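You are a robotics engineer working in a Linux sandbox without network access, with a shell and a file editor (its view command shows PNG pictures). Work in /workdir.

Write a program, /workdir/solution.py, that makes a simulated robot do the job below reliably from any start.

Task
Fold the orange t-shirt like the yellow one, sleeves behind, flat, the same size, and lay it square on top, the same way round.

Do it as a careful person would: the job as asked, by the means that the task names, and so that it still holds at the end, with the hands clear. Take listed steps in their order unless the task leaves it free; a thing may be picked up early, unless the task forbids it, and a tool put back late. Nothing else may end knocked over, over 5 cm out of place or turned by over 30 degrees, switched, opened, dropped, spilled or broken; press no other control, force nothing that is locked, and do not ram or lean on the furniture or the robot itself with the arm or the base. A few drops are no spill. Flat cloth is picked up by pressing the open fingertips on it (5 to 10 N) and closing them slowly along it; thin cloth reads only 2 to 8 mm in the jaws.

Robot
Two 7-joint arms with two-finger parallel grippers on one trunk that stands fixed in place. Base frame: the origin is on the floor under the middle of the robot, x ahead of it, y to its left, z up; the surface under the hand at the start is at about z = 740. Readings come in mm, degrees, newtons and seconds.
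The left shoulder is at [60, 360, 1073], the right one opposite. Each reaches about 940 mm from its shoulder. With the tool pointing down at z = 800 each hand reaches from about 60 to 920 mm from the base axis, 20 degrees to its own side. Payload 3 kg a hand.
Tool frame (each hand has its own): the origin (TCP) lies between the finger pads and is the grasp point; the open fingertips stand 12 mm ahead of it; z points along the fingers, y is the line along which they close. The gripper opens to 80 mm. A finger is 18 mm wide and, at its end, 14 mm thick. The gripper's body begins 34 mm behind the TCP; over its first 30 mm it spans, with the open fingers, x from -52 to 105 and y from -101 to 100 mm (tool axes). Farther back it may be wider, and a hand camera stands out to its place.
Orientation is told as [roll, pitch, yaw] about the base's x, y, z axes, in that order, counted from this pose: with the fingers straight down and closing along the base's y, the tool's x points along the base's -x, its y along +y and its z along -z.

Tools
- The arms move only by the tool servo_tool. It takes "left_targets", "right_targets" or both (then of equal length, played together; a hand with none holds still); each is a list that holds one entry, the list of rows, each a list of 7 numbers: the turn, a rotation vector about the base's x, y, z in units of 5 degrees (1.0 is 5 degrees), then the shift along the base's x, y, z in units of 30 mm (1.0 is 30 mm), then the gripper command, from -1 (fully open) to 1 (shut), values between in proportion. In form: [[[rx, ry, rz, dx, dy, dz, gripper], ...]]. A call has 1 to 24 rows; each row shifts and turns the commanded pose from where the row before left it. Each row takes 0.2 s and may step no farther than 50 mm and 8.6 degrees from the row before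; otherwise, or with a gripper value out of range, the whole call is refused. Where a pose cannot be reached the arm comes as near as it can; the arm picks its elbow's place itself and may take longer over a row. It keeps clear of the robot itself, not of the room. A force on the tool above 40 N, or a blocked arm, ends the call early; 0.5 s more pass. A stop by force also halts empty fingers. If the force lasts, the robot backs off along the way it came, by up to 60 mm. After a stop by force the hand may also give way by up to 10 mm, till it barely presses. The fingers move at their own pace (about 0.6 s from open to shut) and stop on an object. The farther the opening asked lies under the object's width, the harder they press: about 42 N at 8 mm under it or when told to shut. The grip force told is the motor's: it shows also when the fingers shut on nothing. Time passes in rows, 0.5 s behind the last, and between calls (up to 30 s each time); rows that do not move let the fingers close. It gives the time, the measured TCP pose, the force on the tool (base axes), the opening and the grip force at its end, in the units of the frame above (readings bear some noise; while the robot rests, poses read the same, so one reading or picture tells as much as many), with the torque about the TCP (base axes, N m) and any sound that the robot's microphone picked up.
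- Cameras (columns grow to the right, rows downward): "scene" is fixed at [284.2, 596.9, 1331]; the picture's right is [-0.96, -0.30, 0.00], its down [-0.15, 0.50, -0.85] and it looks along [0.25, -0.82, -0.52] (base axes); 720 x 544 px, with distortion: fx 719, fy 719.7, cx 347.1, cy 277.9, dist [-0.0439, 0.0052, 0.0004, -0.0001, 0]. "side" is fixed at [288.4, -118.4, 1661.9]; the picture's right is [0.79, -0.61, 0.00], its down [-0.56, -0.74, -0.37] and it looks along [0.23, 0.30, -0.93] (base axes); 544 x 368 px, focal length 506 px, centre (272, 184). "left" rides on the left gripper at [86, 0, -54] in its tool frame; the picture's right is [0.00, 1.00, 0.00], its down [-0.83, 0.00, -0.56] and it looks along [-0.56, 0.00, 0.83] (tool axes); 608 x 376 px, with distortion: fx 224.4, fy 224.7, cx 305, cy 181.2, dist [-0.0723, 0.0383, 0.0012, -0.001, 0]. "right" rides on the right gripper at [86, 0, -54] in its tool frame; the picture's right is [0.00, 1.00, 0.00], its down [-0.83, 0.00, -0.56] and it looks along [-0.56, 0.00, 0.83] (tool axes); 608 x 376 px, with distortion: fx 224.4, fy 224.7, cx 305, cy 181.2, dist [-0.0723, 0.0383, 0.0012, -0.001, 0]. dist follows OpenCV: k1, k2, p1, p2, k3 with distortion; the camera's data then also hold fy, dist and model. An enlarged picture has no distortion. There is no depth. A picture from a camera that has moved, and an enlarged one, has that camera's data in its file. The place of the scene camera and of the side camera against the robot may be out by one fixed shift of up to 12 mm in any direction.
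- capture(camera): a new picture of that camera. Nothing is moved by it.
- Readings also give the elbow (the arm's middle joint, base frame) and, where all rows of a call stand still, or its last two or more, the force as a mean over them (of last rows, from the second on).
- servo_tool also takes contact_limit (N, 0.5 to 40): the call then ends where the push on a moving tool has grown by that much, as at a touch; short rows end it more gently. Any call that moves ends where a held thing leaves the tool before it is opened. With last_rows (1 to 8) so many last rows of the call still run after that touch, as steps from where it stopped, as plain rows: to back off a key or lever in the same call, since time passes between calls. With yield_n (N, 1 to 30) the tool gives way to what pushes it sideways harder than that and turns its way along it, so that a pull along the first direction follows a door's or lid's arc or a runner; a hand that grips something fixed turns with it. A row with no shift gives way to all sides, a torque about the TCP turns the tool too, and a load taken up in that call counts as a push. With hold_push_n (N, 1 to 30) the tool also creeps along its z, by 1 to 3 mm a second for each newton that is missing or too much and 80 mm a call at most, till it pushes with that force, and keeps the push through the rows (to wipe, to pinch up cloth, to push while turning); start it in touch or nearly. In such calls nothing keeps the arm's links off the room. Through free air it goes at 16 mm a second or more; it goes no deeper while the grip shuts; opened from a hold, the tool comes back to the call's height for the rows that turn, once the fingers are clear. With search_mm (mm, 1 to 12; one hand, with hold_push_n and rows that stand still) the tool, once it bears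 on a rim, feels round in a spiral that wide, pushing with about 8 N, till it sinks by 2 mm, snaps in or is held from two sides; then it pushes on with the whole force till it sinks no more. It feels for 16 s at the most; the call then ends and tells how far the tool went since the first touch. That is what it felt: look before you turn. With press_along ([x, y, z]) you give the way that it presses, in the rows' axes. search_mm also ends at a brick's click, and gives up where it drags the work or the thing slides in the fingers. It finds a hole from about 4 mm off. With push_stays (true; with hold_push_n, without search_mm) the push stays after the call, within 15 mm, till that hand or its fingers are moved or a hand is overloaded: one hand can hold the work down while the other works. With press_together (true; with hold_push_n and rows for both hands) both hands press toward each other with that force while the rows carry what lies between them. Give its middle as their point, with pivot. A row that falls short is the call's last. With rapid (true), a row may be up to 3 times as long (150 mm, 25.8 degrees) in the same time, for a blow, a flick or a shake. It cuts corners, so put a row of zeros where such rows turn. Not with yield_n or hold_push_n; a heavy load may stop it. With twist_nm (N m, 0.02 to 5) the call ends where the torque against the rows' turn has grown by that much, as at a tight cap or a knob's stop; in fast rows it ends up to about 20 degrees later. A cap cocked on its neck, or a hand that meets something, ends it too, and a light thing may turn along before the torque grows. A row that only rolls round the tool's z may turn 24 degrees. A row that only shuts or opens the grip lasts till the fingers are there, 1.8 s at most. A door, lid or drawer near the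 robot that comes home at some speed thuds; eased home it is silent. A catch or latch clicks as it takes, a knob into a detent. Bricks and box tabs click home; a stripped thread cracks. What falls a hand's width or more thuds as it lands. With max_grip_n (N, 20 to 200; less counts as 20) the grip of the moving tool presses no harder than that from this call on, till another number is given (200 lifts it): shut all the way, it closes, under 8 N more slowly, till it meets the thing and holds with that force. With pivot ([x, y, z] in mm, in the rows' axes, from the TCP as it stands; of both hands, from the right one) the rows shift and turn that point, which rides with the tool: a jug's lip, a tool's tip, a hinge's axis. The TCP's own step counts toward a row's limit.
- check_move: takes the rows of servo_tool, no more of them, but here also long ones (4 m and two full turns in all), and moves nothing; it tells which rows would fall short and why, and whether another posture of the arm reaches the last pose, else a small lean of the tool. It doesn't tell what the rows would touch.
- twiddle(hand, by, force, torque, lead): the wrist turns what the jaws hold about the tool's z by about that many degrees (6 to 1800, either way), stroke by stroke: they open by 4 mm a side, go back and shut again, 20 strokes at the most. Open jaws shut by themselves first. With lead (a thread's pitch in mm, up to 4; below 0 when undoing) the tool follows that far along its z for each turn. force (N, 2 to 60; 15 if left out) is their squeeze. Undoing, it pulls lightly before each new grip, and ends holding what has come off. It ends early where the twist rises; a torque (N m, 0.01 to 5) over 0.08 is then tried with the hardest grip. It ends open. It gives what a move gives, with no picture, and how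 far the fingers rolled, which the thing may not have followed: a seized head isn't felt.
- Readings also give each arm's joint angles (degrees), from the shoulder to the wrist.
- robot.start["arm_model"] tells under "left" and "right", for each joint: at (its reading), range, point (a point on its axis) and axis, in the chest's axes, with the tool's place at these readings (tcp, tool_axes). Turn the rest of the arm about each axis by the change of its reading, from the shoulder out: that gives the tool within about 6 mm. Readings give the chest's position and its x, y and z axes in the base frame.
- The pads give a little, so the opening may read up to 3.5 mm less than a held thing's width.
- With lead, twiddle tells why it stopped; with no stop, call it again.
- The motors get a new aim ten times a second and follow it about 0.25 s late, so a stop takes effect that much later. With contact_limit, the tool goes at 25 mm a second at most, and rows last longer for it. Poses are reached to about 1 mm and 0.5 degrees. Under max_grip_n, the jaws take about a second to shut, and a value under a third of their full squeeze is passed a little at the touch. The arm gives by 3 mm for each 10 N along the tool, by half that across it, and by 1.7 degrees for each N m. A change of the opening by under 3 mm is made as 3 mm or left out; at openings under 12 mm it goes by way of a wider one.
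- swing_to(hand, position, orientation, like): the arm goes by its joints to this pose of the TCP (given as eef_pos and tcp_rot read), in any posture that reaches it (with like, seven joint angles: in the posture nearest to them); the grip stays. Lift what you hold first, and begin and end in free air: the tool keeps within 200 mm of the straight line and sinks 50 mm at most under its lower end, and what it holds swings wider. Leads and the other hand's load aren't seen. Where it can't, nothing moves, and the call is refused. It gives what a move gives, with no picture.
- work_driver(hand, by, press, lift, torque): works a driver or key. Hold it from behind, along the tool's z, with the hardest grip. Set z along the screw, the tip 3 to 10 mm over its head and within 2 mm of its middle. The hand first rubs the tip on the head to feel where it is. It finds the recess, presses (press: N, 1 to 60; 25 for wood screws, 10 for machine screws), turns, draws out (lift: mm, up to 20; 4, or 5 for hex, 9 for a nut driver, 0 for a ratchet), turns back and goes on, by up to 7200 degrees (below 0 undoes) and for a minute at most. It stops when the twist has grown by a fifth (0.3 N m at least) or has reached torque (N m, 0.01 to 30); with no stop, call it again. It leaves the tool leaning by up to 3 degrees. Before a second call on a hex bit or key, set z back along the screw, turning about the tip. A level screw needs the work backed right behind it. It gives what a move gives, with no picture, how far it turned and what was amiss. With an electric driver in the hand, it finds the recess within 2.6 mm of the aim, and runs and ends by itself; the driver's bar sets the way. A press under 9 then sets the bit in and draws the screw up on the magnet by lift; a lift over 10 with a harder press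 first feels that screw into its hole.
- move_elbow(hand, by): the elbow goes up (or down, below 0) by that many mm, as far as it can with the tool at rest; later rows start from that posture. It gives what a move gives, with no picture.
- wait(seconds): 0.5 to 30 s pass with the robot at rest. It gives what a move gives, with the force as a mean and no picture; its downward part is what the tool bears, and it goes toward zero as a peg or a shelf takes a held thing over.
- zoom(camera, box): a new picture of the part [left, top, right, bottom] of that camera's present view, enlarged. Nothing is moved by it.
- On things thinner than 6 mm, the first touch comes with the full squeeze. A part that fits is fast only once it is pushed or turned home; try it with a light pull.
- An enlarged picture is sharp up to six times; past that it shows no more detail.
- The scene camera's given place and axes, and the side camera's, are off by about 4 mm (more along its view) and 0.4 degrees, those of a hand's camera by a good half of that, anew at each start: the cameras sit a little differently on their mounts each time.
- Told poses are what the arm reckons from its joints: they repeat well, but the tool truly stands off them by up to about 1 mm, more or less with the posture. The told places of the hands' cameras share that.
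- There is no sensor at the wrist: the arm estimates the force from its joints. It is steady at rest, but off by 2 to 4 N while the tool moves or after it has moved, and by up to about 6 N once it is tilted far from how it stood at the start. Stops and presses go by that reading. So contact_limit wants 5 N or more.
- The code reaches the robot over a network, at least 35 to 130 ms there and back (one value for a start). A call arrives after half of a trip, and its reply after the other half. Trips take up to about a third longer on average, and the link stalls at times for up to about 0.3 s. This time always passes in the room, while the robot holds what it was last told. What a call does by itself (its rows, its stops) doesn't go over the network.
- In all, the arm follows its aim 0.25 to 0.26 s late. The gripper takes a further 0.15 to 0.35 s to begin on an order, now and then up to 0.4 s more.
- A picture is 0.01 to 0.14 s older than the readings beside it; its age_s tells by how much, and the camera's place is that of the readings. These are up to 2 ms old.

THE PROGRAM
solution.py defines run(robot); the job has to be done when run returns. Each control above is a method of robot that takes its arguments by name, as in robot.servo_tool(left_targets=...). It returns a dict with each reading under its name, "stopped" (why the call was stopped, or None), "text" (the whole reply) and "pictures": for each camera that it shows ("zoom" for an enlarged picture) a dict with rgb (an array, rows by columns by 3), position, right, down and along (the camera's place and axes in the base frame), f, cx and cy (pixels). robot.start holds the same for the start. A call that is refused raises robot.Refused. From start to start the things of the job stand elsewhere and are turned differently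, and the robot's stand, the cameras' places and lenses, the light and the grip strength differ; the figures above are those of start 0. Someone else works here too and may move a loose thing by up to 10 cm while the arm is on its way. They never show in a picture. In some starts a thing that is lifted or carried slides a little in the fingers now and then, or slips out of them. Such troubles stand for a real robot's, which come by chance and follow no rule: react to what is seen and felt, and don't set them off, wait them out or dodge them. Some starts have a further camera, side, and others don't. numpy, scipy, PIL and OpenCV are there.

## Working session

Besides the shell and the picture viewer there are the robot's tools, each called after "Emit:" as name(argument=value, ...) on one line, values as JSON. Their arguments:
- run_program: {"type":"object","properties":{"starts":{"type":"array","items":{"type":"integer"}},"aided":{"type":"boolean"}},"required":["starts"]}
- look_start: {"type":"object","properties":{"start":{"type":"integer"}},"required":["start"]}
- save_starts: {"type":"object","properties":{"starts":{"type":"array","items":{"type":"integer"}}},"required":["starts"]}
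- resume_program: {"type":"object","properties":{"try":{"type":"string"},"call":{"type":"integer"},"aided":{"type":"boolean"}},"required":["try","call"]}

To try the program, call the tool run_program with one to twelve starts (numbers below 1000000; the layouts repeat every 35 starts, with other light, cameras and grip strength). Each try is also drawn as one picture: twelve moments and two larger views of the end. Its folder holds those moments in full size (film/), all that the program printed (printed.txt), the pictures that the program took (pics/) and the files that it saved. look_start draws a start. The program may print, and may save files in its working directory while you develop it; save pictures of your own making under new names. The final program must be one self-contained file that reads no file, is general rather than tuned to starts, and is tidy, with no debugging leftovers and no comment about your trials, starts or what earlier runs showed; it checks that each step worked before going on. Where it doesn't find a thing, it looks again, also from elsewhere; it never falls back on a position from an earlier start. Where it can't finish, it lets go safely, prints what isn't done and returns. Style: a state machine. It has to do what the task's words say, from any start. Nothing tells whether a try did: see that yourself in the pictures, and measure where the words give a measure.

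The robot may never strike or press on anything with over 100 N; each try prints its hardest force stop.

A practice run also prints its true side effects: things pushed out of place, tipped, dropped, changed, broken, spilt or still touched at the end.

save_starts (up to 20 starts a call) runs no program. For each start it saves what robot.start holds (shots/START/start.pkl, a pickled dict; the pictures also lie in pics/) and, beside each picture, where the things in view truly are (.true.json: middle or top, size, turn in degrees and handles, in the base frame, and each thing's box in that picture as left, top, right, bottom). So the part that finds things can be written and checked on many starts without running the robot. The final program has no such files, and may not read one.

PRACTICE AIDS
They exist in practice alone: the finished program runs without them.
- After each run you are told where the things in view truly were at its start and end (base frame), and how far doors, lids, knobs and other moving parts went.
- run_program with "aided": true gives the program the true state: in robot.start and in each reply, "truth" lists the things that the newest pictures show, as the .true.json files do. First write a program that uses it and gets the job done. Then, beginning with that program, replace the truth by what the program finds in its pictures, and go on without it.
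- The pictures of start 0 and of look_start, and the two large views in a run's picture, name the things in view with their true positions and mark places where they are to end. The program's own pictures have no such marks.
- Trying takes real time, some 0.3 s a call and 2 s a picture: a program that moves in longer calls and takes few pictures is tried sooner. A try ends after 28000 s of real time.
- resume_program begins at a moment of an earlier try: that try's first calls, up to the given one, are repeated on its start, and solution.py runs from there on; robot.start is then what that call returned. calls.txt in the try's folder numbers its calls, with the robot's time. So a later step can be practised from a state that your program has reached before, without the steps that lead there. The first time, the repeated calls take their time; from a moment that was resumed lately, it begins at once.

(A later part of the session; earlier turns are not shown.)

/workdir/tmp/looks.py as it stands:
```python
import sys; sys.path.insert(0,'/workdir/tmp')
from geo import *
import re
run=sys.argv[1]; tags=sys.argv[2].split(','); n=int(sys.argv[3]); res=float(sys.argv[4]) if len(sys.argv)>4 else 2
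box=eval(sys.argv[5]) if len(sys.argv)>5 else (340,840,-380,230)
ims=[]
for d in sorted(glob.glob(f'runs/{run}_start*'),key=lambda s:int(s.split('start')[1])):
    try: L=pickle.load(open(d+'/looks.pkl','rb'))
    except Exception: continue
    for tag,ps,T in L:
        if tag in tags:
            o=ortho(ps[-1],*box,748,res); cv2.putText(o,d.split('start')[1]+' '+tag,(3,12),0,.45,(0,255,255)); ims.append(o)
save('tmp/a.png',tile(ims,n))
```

Emit:
run_program(starts=[4,39,74,109,144,179,214,249,284,319,354,389], aided=true)

```text
start 4: the program ran to its end; ended at 116 s after 64 calls; force stops 0; side effects: none; picture: runs/008_start4/film.png
truly, at the start (base frame, mm): orange t-shirt middle [546.0, -100.0, 768.0], its own corners (two of the hem, then the upper outer ends) [[538.0, -57.0, 742.0], [543.0, -127.0, 741.0], [605.0, -62.0, 751.0], [557.0, -21.0, 741.0]], the middle of its top edge [566.0, -37.0, 754.0], 19% lying open; folded yellow t-shirt middle [559.0, 317.0, 771.0], turned -82.0 degrees; folded green t-shirt middle [572.0, 316.0, 750.0], turned -85.0 degrees
truly, at the end (base frame, mm): orange t-shirt middle [800.0, -85.0, 754.0], its own corners (two of the hem, then the upper outer ends) [[886.0, -297.0, 742.0], [752.0, -120.0, 742.0], [776.0, 122.0, 762.0], [862.0, -254.0, 743.0]], the middle of its top edge [757.0, -59.0, 743.0], 34% lying open; folded yellow t-shirt middle [559.0, 317.0, 771.0], turned -82.0 degrees; folded green t-shirt middle [572.0, 316.0, 750.0], turned -85.0 degrees
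0 ('S', 'A', 'axis')

start 39: the program ran to its end; ended at 151 s after 73 calls; force stops 1, the hardest at 40 N; side effects: none; picture: runs/008_start39/film.png
truly, at the start (base frame, mm): orange t-shirt middle [546.0, -100.0, 768.0], its own corners (two of the hem, then the upper outer ends) [[538.0, -57.0, 742.0], [543.0, -127.0, 741.0], [605.0, -62.0, 751.0], [557.0, -21.0, 741.0]], the middle of its top edge [566.0, -37.0, 754.0], 19% lying open; folded yellow t-shirt middle [559.0, 317.0, 771.0], turned -82.0 degrees; folded green t-shirt middle [572.0, 316.0, 750.0], turned -85.0 degrees
truly, at the end (base frame, mm): orange t-shirt middle [658.0, 3.0, 754.0], its own corners (two of the hem, then the upper outer ends) [[665.0, -244.0, 747.0], [562.0, -117.0, 742.0], [574.0, 148.0, 752.0], [734.0, 6.0, 741.0]], the middle of its top edge [699.0, 124.0, 753.0], 43% lying open; folded yellow t-shirt middle [559.0, 317.0, 771.0], turned -82.0 degrees; folded green t-shirt middle [572.0, 316.0, 750.0], turned -85.0 degrees
1 ('D', 'A', 'cuff')

start 74: the program ran to its end; ended at 100 s after 54 calls; force stops 1, the hardest at 40 N; side effects: none; picture: runs/008_start74/film.png
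truly, at the start (base frame, mm): orange t-shirt middle [546.0, -100.0, 768.0], its own corners (two of the hem, then the upper outer ends) [[538.0, -57.0, 742.0], [543.0, -127.0, 741.0], [605.0, -62.0, 751.0], [557.0, -21.0, 741.0]], the middle of its top edge [566.0, -37.0, 754.0], 19% lying open; folded yellow t-shirt middle [559.0, 317.0, 771.0], turned -82.0 degrees; folded green t-shirt middle [572.0, 316.0, 750.0], turned -85.0 degrees
truly, at the end (base frame, mm): orange t-shirt middle [809.0, -77.0, 753.0], its own corners (two of the hem, then the upper outer ends) [[867.0, -285.0, 742.0], [871.0, -113.0, 765.0], [773.0, 114.0, 762.0], [862.0, -252.0, 750.0]], the middle of its top edge [864.0, -33.0, 741.0], 37% lying open; folded yellow t-shirt middle [559.0, 317.0, 771.0], turned -82.0 degrees; folded green t-shirt middle [572.0, 316.0, 750.0], turned -85.0 degrees
2 ('S', 'B', 'axis')

start 109: the program ran to its end; ended at 139 s after 63 calls; force stops 0; side effects: none; picture: runs/008_start109/film.png
truly, at the start (base frame, mm): orange t-shirt middle [546.0, -100.0, 768.0], its own corners (two of the hem, then the upper outer ends) [[538.0, -57.0, 742.0], [543.0, -127.0, 741.0], [605.0, -62.0, 751.0], [557.0, -21.0, 741.0]], the middle of its top edge [566.0, -37.0, 754.0], 19% lying open; folded yellow t-shirt middle [559.0, 317.0, 771.0], turned -82.0 degrees; folded green t-shirt middle [572.0, 316.0, 750.0], turned -85.0 degrees
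truly, at the end (base frame, mm): orange t-shirt middle [554.0, 310.0, 794.0], its own corners (two of the hem, then the upper outer ends) [[474.0, 242.0, 783.0], [635.0, 321.0, 803.0], [686.0, 429.0, 759.0], [608.0, 286.0, 783.0]], the middle of its top edge [641.0, 205.0, 783.0], 34% lying open; folded yellow t-shirt middle [559.0, 317.0, 771.0], turned -82.0 degrees; folded green t-shirt middle [572.0, 316.0, 750.0], turned -85.0 degrees
3 ('D', 'B', 'cuff')

start 144: the program ran to its end; ended at 84 s after 56 calls; force stops 1, the hardest at 40 N; side effects: none; picture: runs/008_start144/film.png
truly, at the start (base frame, mm): orange t-shirt middle [546.0, -100.0, 768.0], its own corners (two of the hem, then the upper outer ends) [[538.0, -57.0, 742.0], [543.0, -127.0, 741.0], [605.0, -62.0, 751.0], [557.0, -21.0, 741.0]], the middle of its top edge [566.0, -37.0, 754.0], 19% lying open; folded yellow t-shirt middle [559.0, 317.0, 771.0], turned -82.0 degrees; folded green t-shirt middle [572.0, 316.0, 750.0], turned -85.0 degrees
truly, at the end (base frame, mm): orange t-shirt middle [780.0, -111.0, 753.0], its own corners (two of the hem, then the upper outer ends) [[832.0, -322.0, 745.0], [778.0, -149.0, 764.0], [810.0, 81.0, 763.0], [823.0, -284.0, 741.0]], the middle of its top edge [852.0, -98.0, 742.0], 37% lying open; folded yellow t-shirt middle [559.0, 317.0, 771.0], turned -82.0 degrees; folded green t-shirt middle [572.0, 316.0, 750.0], turned -85.0 degrees
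4 ('S', 'C', 'axis')

start 179: the program ran to its end; ended at 118 s after 65 calls; force stops 0; side effects: none; picture: runs/008_start179/film.png
truly, at the start (base frame, mm): orange t-shirt middle [546.0, -100.0, 768.0], its own corners (two of the hem, then the upper outer ends) [[538.0, -57.0, 742.0], [543.0, -127.0, 741.0], [605.0, -62.0, 751.0], [557.0, -21.0, 741.0]], the middle of its top edge [566.0, -37.0, 754.0], 19% lying open; folded yellow t-shirt middle [559.0, 317.0, 771.0], turned -82.0 degrees; folded green t-shirt middle [572.0, 316.0, 750.0], turned -85.0 degrees
truly, at the end (base frame, mm): orange t-shirt middle [719.0, -23.0, 764.0], its own corners (two of the hem, then the upper outer ends) [[702.0, -143.0, 743.0], [601.0, -121.0, 741.0], [717.0, 103.0, 741.0], [776.0, -24.0, 741.0]], the middle of its top edge [802.0, 21.0, 753.0], 26% lying open; folded yellow t-shirt middle [559.0, 317.0, 771.0], turned -82.0 degrees; folded green t-shirt middle [572.0, 316.0, 750.0], turned -85.0 degrees
5 ('D', 'X', 'axis')

start 214: the program ran to its end; ended at 115 s after 64 calls; force stops 1, the hardest at 41 N; side effects: none; picture: runs/008_start214/film.png
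truly, at the start (base frame, mm): orange t-shirt middle [546.0, -100.0, 768.0], its own corners (two of the hem, then the upper outer ends) [[538.0, -57.0, 742.0], [543.0, -127.0, 741.0], [605.0, -62.0, 751.0], [557.0, -21.0, 741.0]], the middle of its top edge [566.0, -37.0, 754.0], 19% lying open; folded yellow t-shirt middle [559.0, 317.0, 771.0], turned -82.0 degrees; folded green t-shirt middle [572.0, 316.0, 750.0], turned -85.0 degrees
truly, at the end (base frame, mm): orange t-shirt middle [815.0, -99.0, 754.0], its own corners (two of the hem, then the upper outer ends) [[869.0, -294.0, 746.0], [875.0, -122.0, 771.0], [750.0, 118.0, 758.0], [863.0, -271.0, 741.0]], the middle of its top edge [834.0, -70.0, 754.0], 31% lying open; folded yellow t-shirt middle [559.0, 317.0, 771.0], turned -82.0 degrees; folded green t-shirt middle [572.0, 316.0, 750.0], turned -85.0 degrees
6 ('S', 'A', 'cuff')

start 249: the program ran to its end; ended at 133 s after 62 calls; force stops 0; side effects: none; picture: runs/008_start249/film.png
truly, at the start (base frame, mm): orange t-shirt middle [546.0, -100.0, 768.0], its own corners (two of the hem, then the upper outer ends) [[538.0, -57.0, 742.0], [543.0, -127.0, 741.0], [605.0, -62.0, 751.0], [557.0, -21.0, 741.0]], the middle of its top edge [566.0, -37.0, 754.0], 19% lying open; folded yellow t-shirt middle [559.0, 317.0, 771.0], turned -82.0 degrees; folded green t-shirt middle [572.0, 316.0, 750.0], turned -85.0 degrees
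truly, at the end (base frame, mm): orange t-shirt middle [726.0, -99.0, 751.0], its own corners (two of the hem, then the upper outer ends) [[671.0, -76.0, 764.0], [688.0, -77.0, 767.0], [740.0, 45.0, 753.0], [729.0, -234.0, 747.0]], the middle of its top edge [830.0, -139.0, 742.0], 41% lying open; folded yellow t-shirt middle [559.0, 317.0, 771.0], turned -82.0 degrees; folded green t-shirt middle [572.0, 316.0, 750.0], turned -85.0 degrees
7 ('d', 'A', 'axis')

start 284: the program ran to its end; ended at 103 s after 54 calls; force stops 0; side effects: none; picture: runs/008_start284/film.png
truly, at the start (base frame, mm): orange t-shirt middle [546.0, -100.0, 768.0], its own corners (two of the hem, then the upper outer ends) [[538.0, -57.0, 742.0], [543.0, -127.0, 741.0], [605.0, -62.0, 751.0], [557.0, -21.0, 741.0]], the middle of its top edge [566.0, -37.0, 754.0], 19% lying open; folded yellow t-shirt middle [559.0, 317.0, 771.0], turned -82.0 degrees; folded green t-shirt middle [572.0, 316.0, 750.0], turned -85.0 degrees
truly, at the end (base frame, mm): orange t-shirt middle [796.0, -69.0, 755.0], its own corners (two of the hem, then the upper outer ends) [[857.0, -235.0, 741.0], [874.0, -104.0, 746.0], [765.0, 142.0, 758.0], [824.0, -234.0, 741.0]], the middle of its top edge [766.0, -41.0, 742.0], 30% lying open; folded yellow t-shirt middle [559.0, 317.0, 771.0], turned -82.0 degrees; folded green t-shirt middle [572.0, 316.0, 750.0], turned -85.0 degrees
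8 ('S', 'B', 'cuff')

start 319: the program ran to its end; ended at 112 s after 55 calls; force stops 2, the hardest at 61 N; side effects: none; picture: runs/008_start319/film.png
truly, at the start (base frame, mm): orange t-shirt middle [546.0, -100.0, 768.0], its own corners (two of the hem, then the upper outer ends) [[538.0, -57.0, 742.0], [543.0, -127.0, 741.0], [605.0, -62.0, 751.0], [557.0, -21.0, 741.0]], the middle of its top edge [566.0, -37.0, 754.0], 19% lying open; folded yellow t-shirt middle [559.0, 317.0, 771.0], turned -82.0 degrees; folded green t-shirt middle [572.0, 316.0, 750.0], turned -85.0 degrees
truly, at the end (base frame, mm): orange t-shirt middle [537.0, -1.0, 759.0], its own corners (two of the hem, then the upper outer ends) [[575.0, 1.0, 768.0], [498.0, -39.0, 761.0], [447.0, 133.0, 748.0], [566.0, -135.0, 741.0]], the middle of its top edge [644.0, 24.0, 742.0], 32% lying open; folded yellow t-shirt middle [559.0, 317.0, 771.0], turned -82.0 degrees; folded green t-shirt middle [572.0, 316.0, 750.0], turned -85.0 degrees
9 ('d', 'C', 'lat')

start 354: the program ran to its end; ended at 99 s after 56 calls; force stops 2, the hardest at 59 N; side effects: none; picture: runs/008_start354/film.png
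truly, at the start (base frame, mm): orange t-shirt middle [546.0, -100.0, 768.0], its own corners (two of the hem, then the upper outer ends) [[538.0, -57.0, 742.0], [543.0, -127.0, 741.0], [605.0, -62.0, 751.0], [557.0, -21.0, 741.0]], the middle of its top edge [566.0, -37.0, 754.0], 19% lying open; folded yellow t-shirt middle [559.0, 317.0, 771.0], turned -82.0 degrees; folded green t-shirt middle [572.0, 316.0, 750.0], turned -85.0 degrees
truly, at the end (base frame, mm): orange t-shirt middle [783.0, -46.0, 758.0], its own corners (two of the hem, then the upper outer ends) [[770.0, -249.0, 749.0], [700.0, -42.0, 742.0], [774.0, 38.0, 741.0], [747.0, -203.0, 747.0]], the middle of its top edge [739.0, -5.0, 775.0], 27% lying open; folded yellow t-shirt middle [559.0, 317.0, 771.0], turned -82.0 degrees; folded green t-shirt middle [572.0, 316.0, 750.0], turned -85.0 degrees
10 ('S', 'X', 'cuff')

start 389: the program ran to its end; ended at 156 s after 73 calls; force stops 0; side effects: none; picture: runs/008_start389/film.png
truly, at the start (base frame, mm): orange t-shirt middle [546.0, -100.0, 768.0], its own corners (two of the hem, then the upper outer ends) [[538.0, -57.0, 742.0], [543.0, -127.0, 741.0], [605.0, -62.0, 751.0], [557.0, -21.0, 741.0]], the middle of its top edge [566.0, -37.0, 754.0], 19% lying open; folded yellow t-shirt middle [559.0, 317.0, 771.0], turned -82.0 degrees; folded green t-shirt middle [572.0, 316.0, 750.0], turned -85.0 degrees
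truly, at the end (base frame, mm): orange t-shirt middle [661.0, -190.0, 753.0], its own corners (two of the hem, then the upper outer ends) [[630.0, -320.0, 746.0], [578.0, -96.0, 742.0], [742.0, 11.0, 758.0], [727.0, -259.0, 741.0]], the middle of its top edge [767.0, -174.0, 742.0], 47% lying open; folded yellow t-shirt middle [559.0, 317.0, 771.0], turned -82.0 degrees; folded green t-shirt middle [572.0, 316.0, 750.0], turned -85.0 degrees
11 ('D', 'A', 'lat')
```

```bash
cd /workdir; grep -h -c . runs/008_start*/log.txt | tr '\n' ' '; grep '^!!\|^??' runs/008_start*/log.txt | cut -c10-300; python3 tmp/looks.py 008 S,D,F1,F2 6 2 "(340,880,-380,230)"
```

```text
125 119 194 146 134 112 109 118 155 158 144 113 start109/log.txt:!! ['left hand out of reach, approached as far as the arm can: row 15 (row 15: the arm is stretched; short by 40.0 mm and 7.0 degrees)']
start109/log.txt:!! ['left hand out of reach, approached as far as the arm can: row 14 (row 14: the arm would meet the other arm; short by 25.0 mm and 0.0 degrees)']
start109/log.txt:!! ['left hand out of reach, approached as far as the arm can: row 13 (row 13: the arm is stretched; short by 32.0 mm and 0.0 degrees)']
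start109/log.txt:!! ['left hand out of reach, approached as far as the arm can: row 1 (row 1: the arm is stretched; short by 33.0 mm and 0.0 degrees)', 'right hand out of reach, approached as far as the arm can: row 1 (row 1: the arm is stretched; short by 4.0 mm and 0.0 degrees)']
start109/log.txt:!! ['stopped in row 7 (right hand): the held thing left the tool; the commanded pose is now the measured one']
start109/log.txt:!! ['left hand out of reach, approached as far as the arm can: row 14 (row 14: the arm is stretched; short by 9.0 mm and 0.0 degrees)']
start109/log.txt:!! ['left hand out of reach, approached as far as the arm can: row 6 (row 6: the arm is stretched; short by 31.0 mm and 0.0 degrees)']
start144/log.txt:!! ['left hand out of reach, approached as far as the arm can: row 15 (row 15: the arm is stretched; short by 38.0 mm and 7.0 degrees)']
start144/log.txt:!! ['left hand out of reach, approached as far as the arm can: row 7 (row 7: the arm is stretched; short by 20.0 mm and 4.0 degrees)']
start144/log.txt:!! ['left hand out of reach, approached as far as the arm can: row 1 (row 1: the arm is stretched; short by 26.0 mm and 0.0 degrees)']
start144/log.txt:!! ['left hand out of reach, approached as far as the arm can: row 1 (row 1: the arm is stretched; short by 30.0 mm and 5.0 degrees)']
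start144/log.txt:!! ['left hand out of reach, approached as far as the arm can: row 1 (row 1: the arm is stretched; short by 24.0 mm and 0.0 degrees)']
start144/log.txt:!! ['stops so far: 1, the hardest at 40 N', 'stopped in row 1 (left hand): the force on the tool passed its limit at 40 N (the readings are from after the stop); the commanded pose is now the measured one']
start144/log.txt:!! ['left hand out of reach, approached as far as the arm can: row 5 (row 5: the arm would meet the other arm; short by 17.0 mm and 0.0 degrees)', 'stops so far: 1, the hardest at 40 N']
start144/log.txt:!! ['left hand out of reach, approached as far as the arm can: row 5 (row 5: the arm is stretched; short by 9.0 mm and 1.0 degrees)', 'stops so far: 1, the hardest at 40 N']
start144/log.txt:!! ['left hand out of reach, approached as far as the arm can: row 1 (row 1: the arm is stretched; short by 26.0 mm and 0.0 degrees)', 'stops so far: 1, the hardest at 40 N']
start144/log.txt:!! ['left hand out of reach, approached as far as the arm can: row 6 (row 6: the arm is stretched; short by 9.0 mm and 2.0 degrees)', 'stops so far: 1, the hardest at 40 N']
start144/log.txt:!! ['left hand out of reach, approached as far as the arm can: row 1 (row 1: the arm is stretched; short by 32.0 mm and 0.0 degrees)', 'stops so far: 1, the hardest at 40 N']
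start144/log.txt:!! ['left hand out of reach, approached as far as the arm can: row 1 (row 1: the arm is stretched; short by 29.0 mm and 0.0 degrees)', 'stops so far: 1, the hardest at 40 N']
start144/log.txt:!! ['left hand out of reach, approached as far as the arm can: row 1 (row 1: the arm is stretched; short by 12.0 mm and 6.0 degrees)', 'stops so far: 1, the hardest at 40 N']
start144/log.txt:!! ['left hand out of reach, approached as far as the arm can: row 1 (row 1: the arm is stretched; short by 40.0 mm and 0.0 degrees)', 'stops so far: 1, the hardest at 40 N']
start179/log.txt:!! ['left hand out of reach, approached as far as the arm can: row 15 (row 15: the arm is stretched; short by 40.0 mm and 7.0 degrees)']
start179/log.txt:!! ['left hand out of reach, approached as far as the arm can: row 14 (row 14: the arm would meet the other arm; short by 12.0 mm and 2.0 degrees)']
start179/log.txt:!! ['left hand out of reach, approached as far as the arm can: row 13 (row 13: the arm would meet the other arm; short by 20.0 mm and 0.0 degrees)']
start179/log.txt:!! ['left hand out of reach, approached as far as the arm can: row 11 (row 11: the arm is stretched; short by 14.0 mm and 1.0 degrees)']
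start179/log.txt:!! ['left hand out of reach, approached as far as the arm can: row 1 (row 1: the arm is stretched; short by 33.0 mm and 4.0 degrees)']
start179/log.txt:!! ['left hand out of reach, approached as far as the arm can: row 1 (row 1: the arm is stretched; short by 33.0 mm and 0.0 degrees)']
start179/log.txt:!! ['left hand out of reach, approached as far as the arm can: row 4 (row 4: the arm would meet the other arm; short by 9.0 mm and 4.0 degrees)']
start179/log.txt:!! ['right hand out of reach, approached as far as the arm can: row 3 (row 3: the arm would meet the other arm; short by 20.0 mm and 0.0 degrees)']
start179/log.txt:!! ['left hand out of reach, approached as far as the arm can: row 8 (row 8: the arm is stretched; short by 33.0 mm and 4.0 degrees)']
start179/log.txt:!! ['left hand out of reach, approached as far as the arm can: row 1 (row 1: the arm is stretched; short by 28.0 mm and 0.0 degrees)']
start179/log.txt:?? off left [787.4 180.1 942.9] [792.  192.5 931. ] t: 82.6
start179/log.txt:?? off left [ 606.3   83.8 1161.8] [ 610.   95. 1150.] t: 85.3
start179/log.txt:?? off left [681.1 -85.  764.2] [686.28775585 -72.80449719 751.        ] t: 91.1
start179/log.txt:?? off left [681.3 -84.8 764.1] [686.28775585 -72.80449719 751.        ] t: 92.4
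start179/log.txt:?? off left [ 609.2 -143.4  807.8] [ 614.0532511  -131.72519126  795.        ] t: 95.0
start179/log.txt:?? off left [ 654.3   83.  1162.5] [ 660.   95. 1150.] t: 97.9
start179/log.txt:!! ['left hand out of reach, approached as far as the arm can: row 15 (row 15: joint 7 at its end (1 is at the shoulder); short by 20.0 mm and 7.0 degrees)']
start179/log.txt:!! ['left hand out of reach, approached as far as the arm can: row 2 (row 2: joint 7 at its end (1 is at the shoulder); short by 18.0 mm and 0.0 degrees)']
start214/log.txt:!! ['stopped in row 1 (left hand): the held thing left the tool; the commanded pose is now the measured one']
start214/log.txt:!! ['left hand out of reach, approached as far as the arm can: row 14 (row 14: the arm is stretched; short by 38.0 mm and 7.0 degrees)']
start214/log.txt:!! ['left hand out of reach, approached as far as the arm can: row 7 (row 7: the arm is stretched; short by 37.0 mm and 8.0 degrees)']
start214/log.txt:!! ['left hand out of reach, approached as far as the arm can: row 1 (row 1: the arm is stretched; short by 29.0 mm and 0.0 degrees)']
start214/log.txt:!! ['left hand out of reach, approached as far as the arm can: row 1 (row 1: the arm is stretched; short by 32.0 mm and 6.0 degrees)']
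start214/log.txt:!! ['left hand out of reach, approached as far as the arm can: row 1 (row 1: the arm is stretched; short by 29.0 mm and 0.0 degrees)']
start214/log.txt:!! ['left hand out of reach, approached as far as the arm can: row 19 (row 19: the arm is stretched; short by 26.0 mm and 0.0 degrees)']
start214/log.txt:!! ['right hand out of reach, approached as far as the arm can: row 6 (row 6: the arm is stretched; short by 13.0 mm and 0.0 degrees)']
start214/log.txt:!! ['left hand out of reach, approached as far as the arm can: row 6 (row 6: the arm is stretched; short by 44.0 mm and 8.0 degrees)']
start214/log.txt:!! ['left hand out of reach, approached as far as the arm can: row 1 (row 1: the arm is stretched; short by 26.0 mm and 0.0 degrees)']
start214/log.txt:!! ['stops so far: 1, the hardest at 41 N', 'stopped in row 14 (right hand): the force on the tool passed its limit at 41 N (the readings are from after the stop); the commanded pose is now the measured one']
start214/log.txt:!! ['right hand out of reach, approached as far as the arm can: row 2 (row 2: the arm is stretched; short by 15.0 mm and 0.0 degrees)', 'stops so far: 1, the hardest at 41 N']
start214/log.txt:!! ['left hand out of reach, approached as far as the arm can: row 5 (row 5: the arm is stretched; short by 11.0 mm and 2.0 degrees)', 'stops so far: 1, the hardest at 41 N']
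start214/log.txt:!! ['left hand out of reach, approached as far as the arm can: row 1 (row 1: the arm is stretched; short by 30.0 mm and 0.0 degrees)', 'stops so far: 1, the hardest at 41 N']
start214/log.txt:!! ['left hand out of reach, approached as far as the arm can: row 1 (row 1: the arm is stretched; short by 31.0 mm and 0.0 degrees)', 'stops so far: 1, the hardest at 41 N']
start214/log.txt:!! ['left hand out of reach, approached as far as the arm can: row 1 (row 1: the arm is stretched; short by 14.0 mm and 7.0 degrees)', 'stops so far: 1, the hardest at 41 N']
start214/log.txt:!! ['left hand out of reach, approached as far as the arm can: row 1 (row 1: the arm is stretched; short by 39.0 mm and 0.0 degrees)', 'stops so far: 1, the hardest at 41 N']
start249/log.txt:!! ['left hand out of reach, approached as far as the arm can: row 15 (row 15: the arm is stretched; short by 40.0 mm and 7.0 degrees)']
start249/log.txt:!! ['left hand out of reach, approached as far as the arm can: row 14 (row 14: the arm is stretched; short by 24.0 mm and 0.0 degrees)']
start249/log.txt:!! ['left hand out of reach, approached as far as the arm can: row 13 (row 13: the arm is stretched; short by 28.0 mm and 0.0 degrees)']
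start249/log.txt:!! ['left hand out of reach, approached as far as the arm can: row 2 (row 2: the arm is stretched; short by 35.0 mm and 0.0 degrees)']
start249/log.txt:!! ['left hand out of reach, approached as far as the arm can: row 24 (row 24: joint 7 at its end (1 is at the shoulder); short by 8.0 mm and 0.0 degrees)']
start249/log.txt:!! ['left hand out of reach, approached as far as the arm can: row 1 (row 1: joint 7 at its end (1 is at the shoulder); short by 43.0 mm and 0.0 degrees)']
start249/log.txt:!! ['left hand out of reach, approached as far as the arm can: row 9 (row 9: joint 7 at its end (1 is at the shoulder); short by 17.0 mm and 0.0 degrees)']
start249/log.txt:!! ['left hand out of reach, approached as far as the arm can: row 3 (row 3: joint 7 at its end (1 is at the shoulder); short by 29.0 mm and 8.0 degrees)']
start284/log.txt:!! ['left hand out of reach, approached as far as the arm can: row 15 (row 15: the arm is stretched; short by 41.0 mm and 7.0 degrees)']
start284/log.txt:!! ['left hand out of reach, approached as far as the arm can: row 5 (row 5: the arm is stretched; short by 20.0 mm and 1.0 degrees)']
start284/log.txt:!! ['left hand out of reach, approached as far as the arm can: row 1 (row 1: the arm is stretched; short by 29.0 mm and 0.0 degrees)']
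start284/log.txt:!! ['left hand out of reach, approached as far as the arm can: row 1 (row 1: the arm is stretched; short by 38.0 mm and 2.0 degrees)']
start284/log.txt:!! ['left hand out of reach, approached as far as the arm can: row 16 (row 16: the arm is stretched; short by 4.0 mm and 0.0 degrees)']
start284/log.txt:!! ['right hand out of reach, approached as far as the arm can: row 7 (row 7: the arm is stretched; short by 9.0 mm and 0.0 degrees)']
start284/log.txt:!! ['left hand out of reach, approached as far as the arm can: row 5 (row 5: the arm is stretched; short by 29.0 mm and 4.0 degrees)']
start284/log.txt:!! ['left hand out of reach, approached as far as the arm can: row 1 (row 1: the arm is stretched; short by 31.0 mm and 0.0 degrees)']
start284/log.txt:!! ['left hand out of reach, approached as far as the arm can: row 1 (row 1: the arm is stretched; short by 31.0 mm and 0.0 degrees)']
start284/log.txt:!! ['left hand out of reach, approached as far as the arm can: row 1 (row 1: the arm is stretched; short by 39.0 mm and 6.0 degrees)']
start284/log.txt:!! ['left hand out of reach, approached as far as the arm can: row 1 (row 1: the arm is stretched; short by 45.0 mm and 0.0 degrees)']
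start319/log.txt:!! ['left hand out of reach, approached as far as the arm can: row 15 (row 15: the arm is stretched; short by 40.0 mm and 7.0 degrees)']
start319/log.txt:!! ['left hand out of reach, approached as far as the arm can: row 15 (row 15: the arm would meet the other arm; short by 12.0 mm and 2.0 degrees)']
start319/log.txt:!! ['left hand out of reach, approached as far as the arm can: row 12 (row 12: the arm would meet the other arm; short by 4.0 mm and 0.0 degrees)']
start319/log.txt:!! ['right hand out of reach, approached as far as the arm can: row 7 (row 7: the arm would meet the other arm; short by 13.0 mm and 0.0 degrees)', 'stops so far: 1', 'stopped in row 7 (left hand): the arm was blocked (hand on the other arm); the commanded pose is now the m
start319/log.txt:!! ['left hand out of reach, approached as far as the arm can: row 6 (row 6: the arm would meet the other arm; short by 35.0 mm and 4.0 degrees)', 'stops so far: 2, the hardest at 61 N', 'stopped in row 6 (right hand): the force on the tool passed its limit at 61 N (the rea
start319/log.txt:!! ['stops so far: 3, the hardest at 61 N', 'stopped in row 3 (left hand): the force on the tool passed its limit at 61 N (the readings are from after the stop) (hand on the other arm); the commanded pose is now the measured one']
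start319/log.txt:!! ['left hand out of reach, approached as far as the arm can: row 15 (row 15: joint 7 at its end (1 is at the shoulder); short by 3.0 mm and 1.0 degrees)', 'stops so far: 3, the hardest at 61 N']
start354/log.txt:!! ['left hand out of reach, approached as far as the arm can: row 15 (row 15: the arm is stretched; short by 41.0 mm and 7.0 degrees)']
start354/log.txt:!! ['left hand out of reach, approached as far as the arm can: row 8 (row 8: the arm is stretched; short by 42.0 mm and 3.0 degrees)']
start354/log.txt:!! ['left hand out of reach, approached as far as the arm can: row 1 (row 1: the arm is stretched; short by 44.0 mm and 4.0 degrees)', 'right hand out of reach, approached as far as the arm can: row 1 (row 1: the arm is stretched; short by 11.0 mm and 1.0 degrees)']
start354/log.txt:!! ['left hand out of reach, approached as far as the arm can: row 1 (row 1: the arm is stretched; short by 24.0 mm and 0.0 degrees)', 'right hand out of reach, approached as far as the arm can: row 1 (row 1: the arm is stretched; short by 31.0 mm and 0.0 degrees)']
start354/log.txt:!! ['left hand out of reach, approached as far as the arm can: row 8 (row 8: the arm would meet the other arm; short by 8.0 mm and 6.0 degrees)', 'stops so far: 1, the hardest at 46 N', 'stopped in row 9 (right hand): the force on the tool passed its limit at 46 N (the read
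start354/log.txt:!! ['left hand out of reach, approached as far as the arm can: row 4 (row 4: the arm would meet the other arm; short by 8.0 mm and 0.0 degrees)', 'right hand out of reach, approached as far as the arm can: row 4 (row 4: the arm would meet the other arm; short by 25.0 mm and
start354/log.txt:!! ['left hand out of reach, approached as far as the arm can: row 10 (row 10: the arm is stretched; short by 41.0 mm and 5.0 degrees)', 'stops so far: 2, the hardest at 59 N']
start354/log.txt:!! ['left hand out of reach, approached as far as the arm can: row 1 (row 1: the arm is stretched; short by 22.0 mm and 0.0 degrees)', 'stops so far: 2, the hardest at 59 N']
start354/log.txt:!! ['left hand out of reach, approached as far as the arm can: row 7 (row 7: the arm is stretched; short by 7.0 mm and 1.0 degrees)', 'stops so far: 2, the hardest at 59 N']
start354/log.txt:!! ['left hand out of reach, approached as far as the arm can: row 1 (row 1: the arm is stretched; short by 31.0 mm and 0.0 degrees)', 'stops so far: 2, the hardest at 59 N']
start354/log.txt:!! ['left hand out of reach, approached as far as the arm can: row 1 (row 1: the arm is stretched; short by 24.0 mm and 0.0 degrees)', 'stops so far: 2, the hardest at 59 N']
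start354/log.txt:!! ['left hand out of reach, approached as far as the arm can: row 1 (row 1: the arm is stretched; short by 6.0 mm and 3.0 degrees)', 'stops so far: 2, the hardest at 59 N']
start354/log.txt:!! ['left hand out of reach, approached as far as the arm can: row 1 (row 1: the arm is stretched; short by 44.0 mm and 0.0 degrees)', 'stops so far: 2, the hardest at 59 N']
start389/log.txt:!! ['left hand out of reach, approached as far as the arm can: row 15 (row 15: the arm is stretched; short by 39.0 mm and 7.0 degrees)']
start389/log.txt:!! ['left hand out of reach, approached as far as the arm can: row 14 (row 14: the arm is stretched; short by 23.0 mm and 0.0 degrees)']
start389/log.txt:!! ['left hand out of reach, approached as far as the arm can: row 12 (row 12: the arm is stretched; short by 16.0 mm and 0.0 degrees)']
start389/log.txt:!! ['left hand out of reach, approached as far as the arm can: row 1 (row 1: the arm is stretched; short by 45.0 mm and 0.0 degrees)', 'right hand out of reach, approached as far as the arm can: row 1 (row 1: joint 1 at its end (1 is at the shoulder); short by 16.0 mm and 0
start389/log.txt:!! ['left hand out of reach, approached as far as the arm can: row 1 (row 1: the arm is stretched; short by 32.0 mm and 0.0 degrees)', 'right hand out of reach, approached as far as the arm can: row 1 (row 1: joint 1 at its end (1 is at the shoulder); short by 30.0 mm and 0
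start389/log.txt:!! ['left hand out of reach, approached as far as the arm can: row 13 (row 13: the arm is stretched; short by 20.0 mm and 0.0 degrees)']
start389/log.txt:!! ['left hand out of reach, approached as far as the arm can: row 13 (row 13: joint 7 at its end (1 is at the shoulder); short by 16.0 mm and 5.0 degrees)']
start389/log.txt:!! ['left hand out of reach, approached as far as the arm can: row 1 (row 1: joint 7 at its end (1 is at the shoulder); short by 36.0 mm and 0.0 degrees)']
start389/log.txt:!! ['right hand out of reach, approached as far as the arm can: row 15 (row 15: joint 1 at its end (1 is at the shoulder); short by 26.0 mm and 1.0 degrees)']
start39/log.txt:!! ['left hand out of reach, approached as far as the arm can: row 15 (row 15: the arm is stretched; short by 41.0 mm and 7.0 degrees)']
start39/log.txt:!! ['left hand out of reach, approached as far as the arm can: row 14 (row 14: the arm would meet the other arm; short by 12.0 mm and 2.0 degrees)']
start39/log.txt:!! ['left hand out of reach, approached as far as the arm can: row 5 (row 5: the arm would meet the other arm; short by 14.0 mm and 2.0 degrees)']
start39/log.txt:!! ['left hand out of reach, approached as far as the arm can: row 17 (row 17: the arm would meet the other arm; short by 9.0 mm and 0.0 degrees)']
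start39/log.txt:!! ['stops so far: 1, the hardest at 40 N', 'stopped in row 1 (right hand): the force on the tool passed its limit at 40 N (the readings are from after the stop); the commanded pose is now the measured one']
start39/log.txt:!! ['left hand out of reach, approached as far as the arm can: row 11 (row 11: the arm is stretched; short by 19.0 mm and 2.0 degrees)', 'stops so far: 1, the hardest at 40 N']
start39/log.txt:!! ['left hand out of reach, approached as far as the arm can: row 1 (row 1: the arm is stretched; short by 34.0 mm and 4.0 degrees)', 'stops so far: 1, the hardest at 40 N']
start39/log.txt:!! ['left hand out of reach, approached as far as the arm can: row 1 (row 1: the arm is stretched; short by 32.0 mm and 0.0 degrees)', 'stops so far: 1, the hardest at 40 N']
start39/log.txt:!! ['right hand out of reach, approached as far as the arm can: row 11 (row 11: the arm is stretched; short by 22.0 mm and 1.0 degrees)', 'stops so far: 1, the hardest at 40 N']
start39/log.txt:!! ['right hand out of reach, approached as far as the arm can: row 1 (row 1: the arm is stretched; short by 16.0 mm and 0.0 degrees)', 'stops so far: 1, the hardest at 40 N']
start39/log.txt:!! ['left hand out of reach, approached as far as the arm can: row 15 (row 15: joint 7 at its end (1 is at the shoulder); short by 8.0 mm and 3.0 degrees)', 'stops so far: 1, the hardest at 40 N']
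start39/log.txt:!! ['left hand out of reach, approached as far as the arm can: row 5 (row 5: joint 7 at its end (1 is at the shoulder); short by 38.0 mm and 0.0 degrees)', 'stops so far: 1, the hardest at 40 N']
start4/log.txt:!! ['left hand out of reach, approached as far as the arm can: row 15 (row 15: the arm is stretched; short by 41.0 mm and 7.0 degrees)']
start4/log.txt:!! ['left hand out of reach, approached as far as the arm can: row 12 (row 12: the arm is stretched; short by 21.0 mm and 3.0 degrees)']
start4/log.txt:!! ['left hand out of reach, approached as far as the arm can: row 2 (row 2: the arm is stretched; short by 38.0 mm and 0.0 degrees)']
start4/log.txt:!! ['left hand out of reach, approached as far as the arm can: row 1 (row 1: the arm is stretched; short by 22.0 mm and 2.0 degrees)']
start4/log.txt:!! ['left hand out of reach, approached as far as the arm can: row 1 (row 1: the arm is stretched; short by 12.0 mm and 0.0 degrees)']
start4/log.txt:!! ['right hand out of reach, approached as far as the arm can: row 7 (row 7: the arm is stretched; short by 21.0 mm and 0.0 degrees)']
start4/log.txt:!! ['left hand out of reach, approached as far as the arm can: row 8 (row 8: the arm is stretched; short by 20.0 mm and 4.0 degrees)']
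start4/log.txt:!! ['left hand out of reach, approached as far as the arm can: row 1 (row 1: the arm is stretched; short by 17.0 mm and 0.0 degrees)']
start4/log.txt:!! ['right hand out of reach, approached as far as the arm can: row 11 (row 11: the arm is stretched; short by 48.0 mm and 0.0 degrees)']
start4/log.txt:!! ['right hand out of reach, approached as far as the arm can: row 1 (row 1: the arm is stretched; short by 17.0 mm and 0.0 degrees)']
start4/log.txt:!! ['left hand out of reach, approached as far as the arm can: row 5 (row 5: the arm is stretched; short by 12.0 mm and 2.0 degrees)']
start4/log.txt:!! ['left hand out of reach, approached as far as the arm can: row 1 (row 1: the arm is stretched; short by 30.0 mm and 0.0 degrees)']
start4/log.txt:!! ['left hand out of reach, approached as far as the arm can: row 1 (row 1: the arm is stretched; short by 24.0 mm and 0.0 degrees)']
start4/log.txt:!! ['left hand out of reach, approached as far as the arm can: row 1 (row 1: the arm is stretched; short by 35.0 mm and 5.0 degrees)']
start4/log.txt:!! ['left hand out of reach, approached as far as the arm can: row 1 (row 1: the arm is stretched; short by 39.0 mm and 0.0 degrees)']
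start74/log.txt:!! ['left hand out of reach, approached as far as the arm can: row 15 (row 15: the arm is stretched; short by 41.0 mm and 7.0 degrees)']
start74/log.txt:!! ['left hand out of reach, approached as far as the arm can: row 6 (row 6: the arm is stretched; short by 44.0 mm and 2.0 degrees)']
start74/log.txt:!! ['left hand out of reach, approached as far as the arm can: row 1 (row 1: the arm is stretched; short by 25.0 mm and 0.0 degrees)']
start74/log.txt:!! ['left hand out of reach, approached as far as the arm can: row 1 (row 1: the arm is stretched; short by 38.0 mm and 2.0 degrees)']
start74/log.txt:!! ['stops so far: 1, the hardest at 40 N', 'stopped in row 1 (left hand): the force on the tool passed its limit at 40 N (the readings are from after the stop); the commanded pose is now the measured one']
start74/log.txt:!! ['left hand out of reach, approached as far as the arm can: row 10 (row 10: the arm is stretched; short by 5.0 mm and 0.0 degrees)', 'stops so far: 1, the hardest at 40 N']
start74/log.txt:!! ['right hand out of reach, approached as far as the arm can: row 5 (row 5: the arm is stretched; short by 7.0 mm and 0.0 degrees)', 'stops so far: 1, the hardest at 40 N']
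start74/log.txt:!! ['left hand out of reach, approached as far as the arm can: row 6 (row 6: the arm is stretched; short by 39.0 mm and 8.0 degrees)', 'stops so far: 1, the hardest at 40 N']
start74/log.txt:!! ['left hand out of reach, approached as far as the arm can: row 1 (row 1: the arm is stretched; short by 32.0 mm and 0.0 degrees)', 'stops so far: 1, the hardest at 40 N']
start74/log.txt:!! ['left hand out of reach, approached as far as the arm can: row 1 (row 1: the arm is stretched; short by 30.0 mm and 0.0 degrees)', 'stops so far: 1, the hardest at 40 N']
start74/log.txt:!! ['left hand out of reach, approached as far as the arm can: row 1 (row 1: the arm is stretched; short by 12.0 mm and 6.0 degrees)', 'stops so far: 1, the hardest at 40 N']
start74/log.txt:!! ['left hand out of reach, approached as far as the arm can: row 1 (row 1: the arm is stretched; short by 39.0 mm and 0.0 degrees)', 'stops so far: 1, the hardest at 40 N']
```

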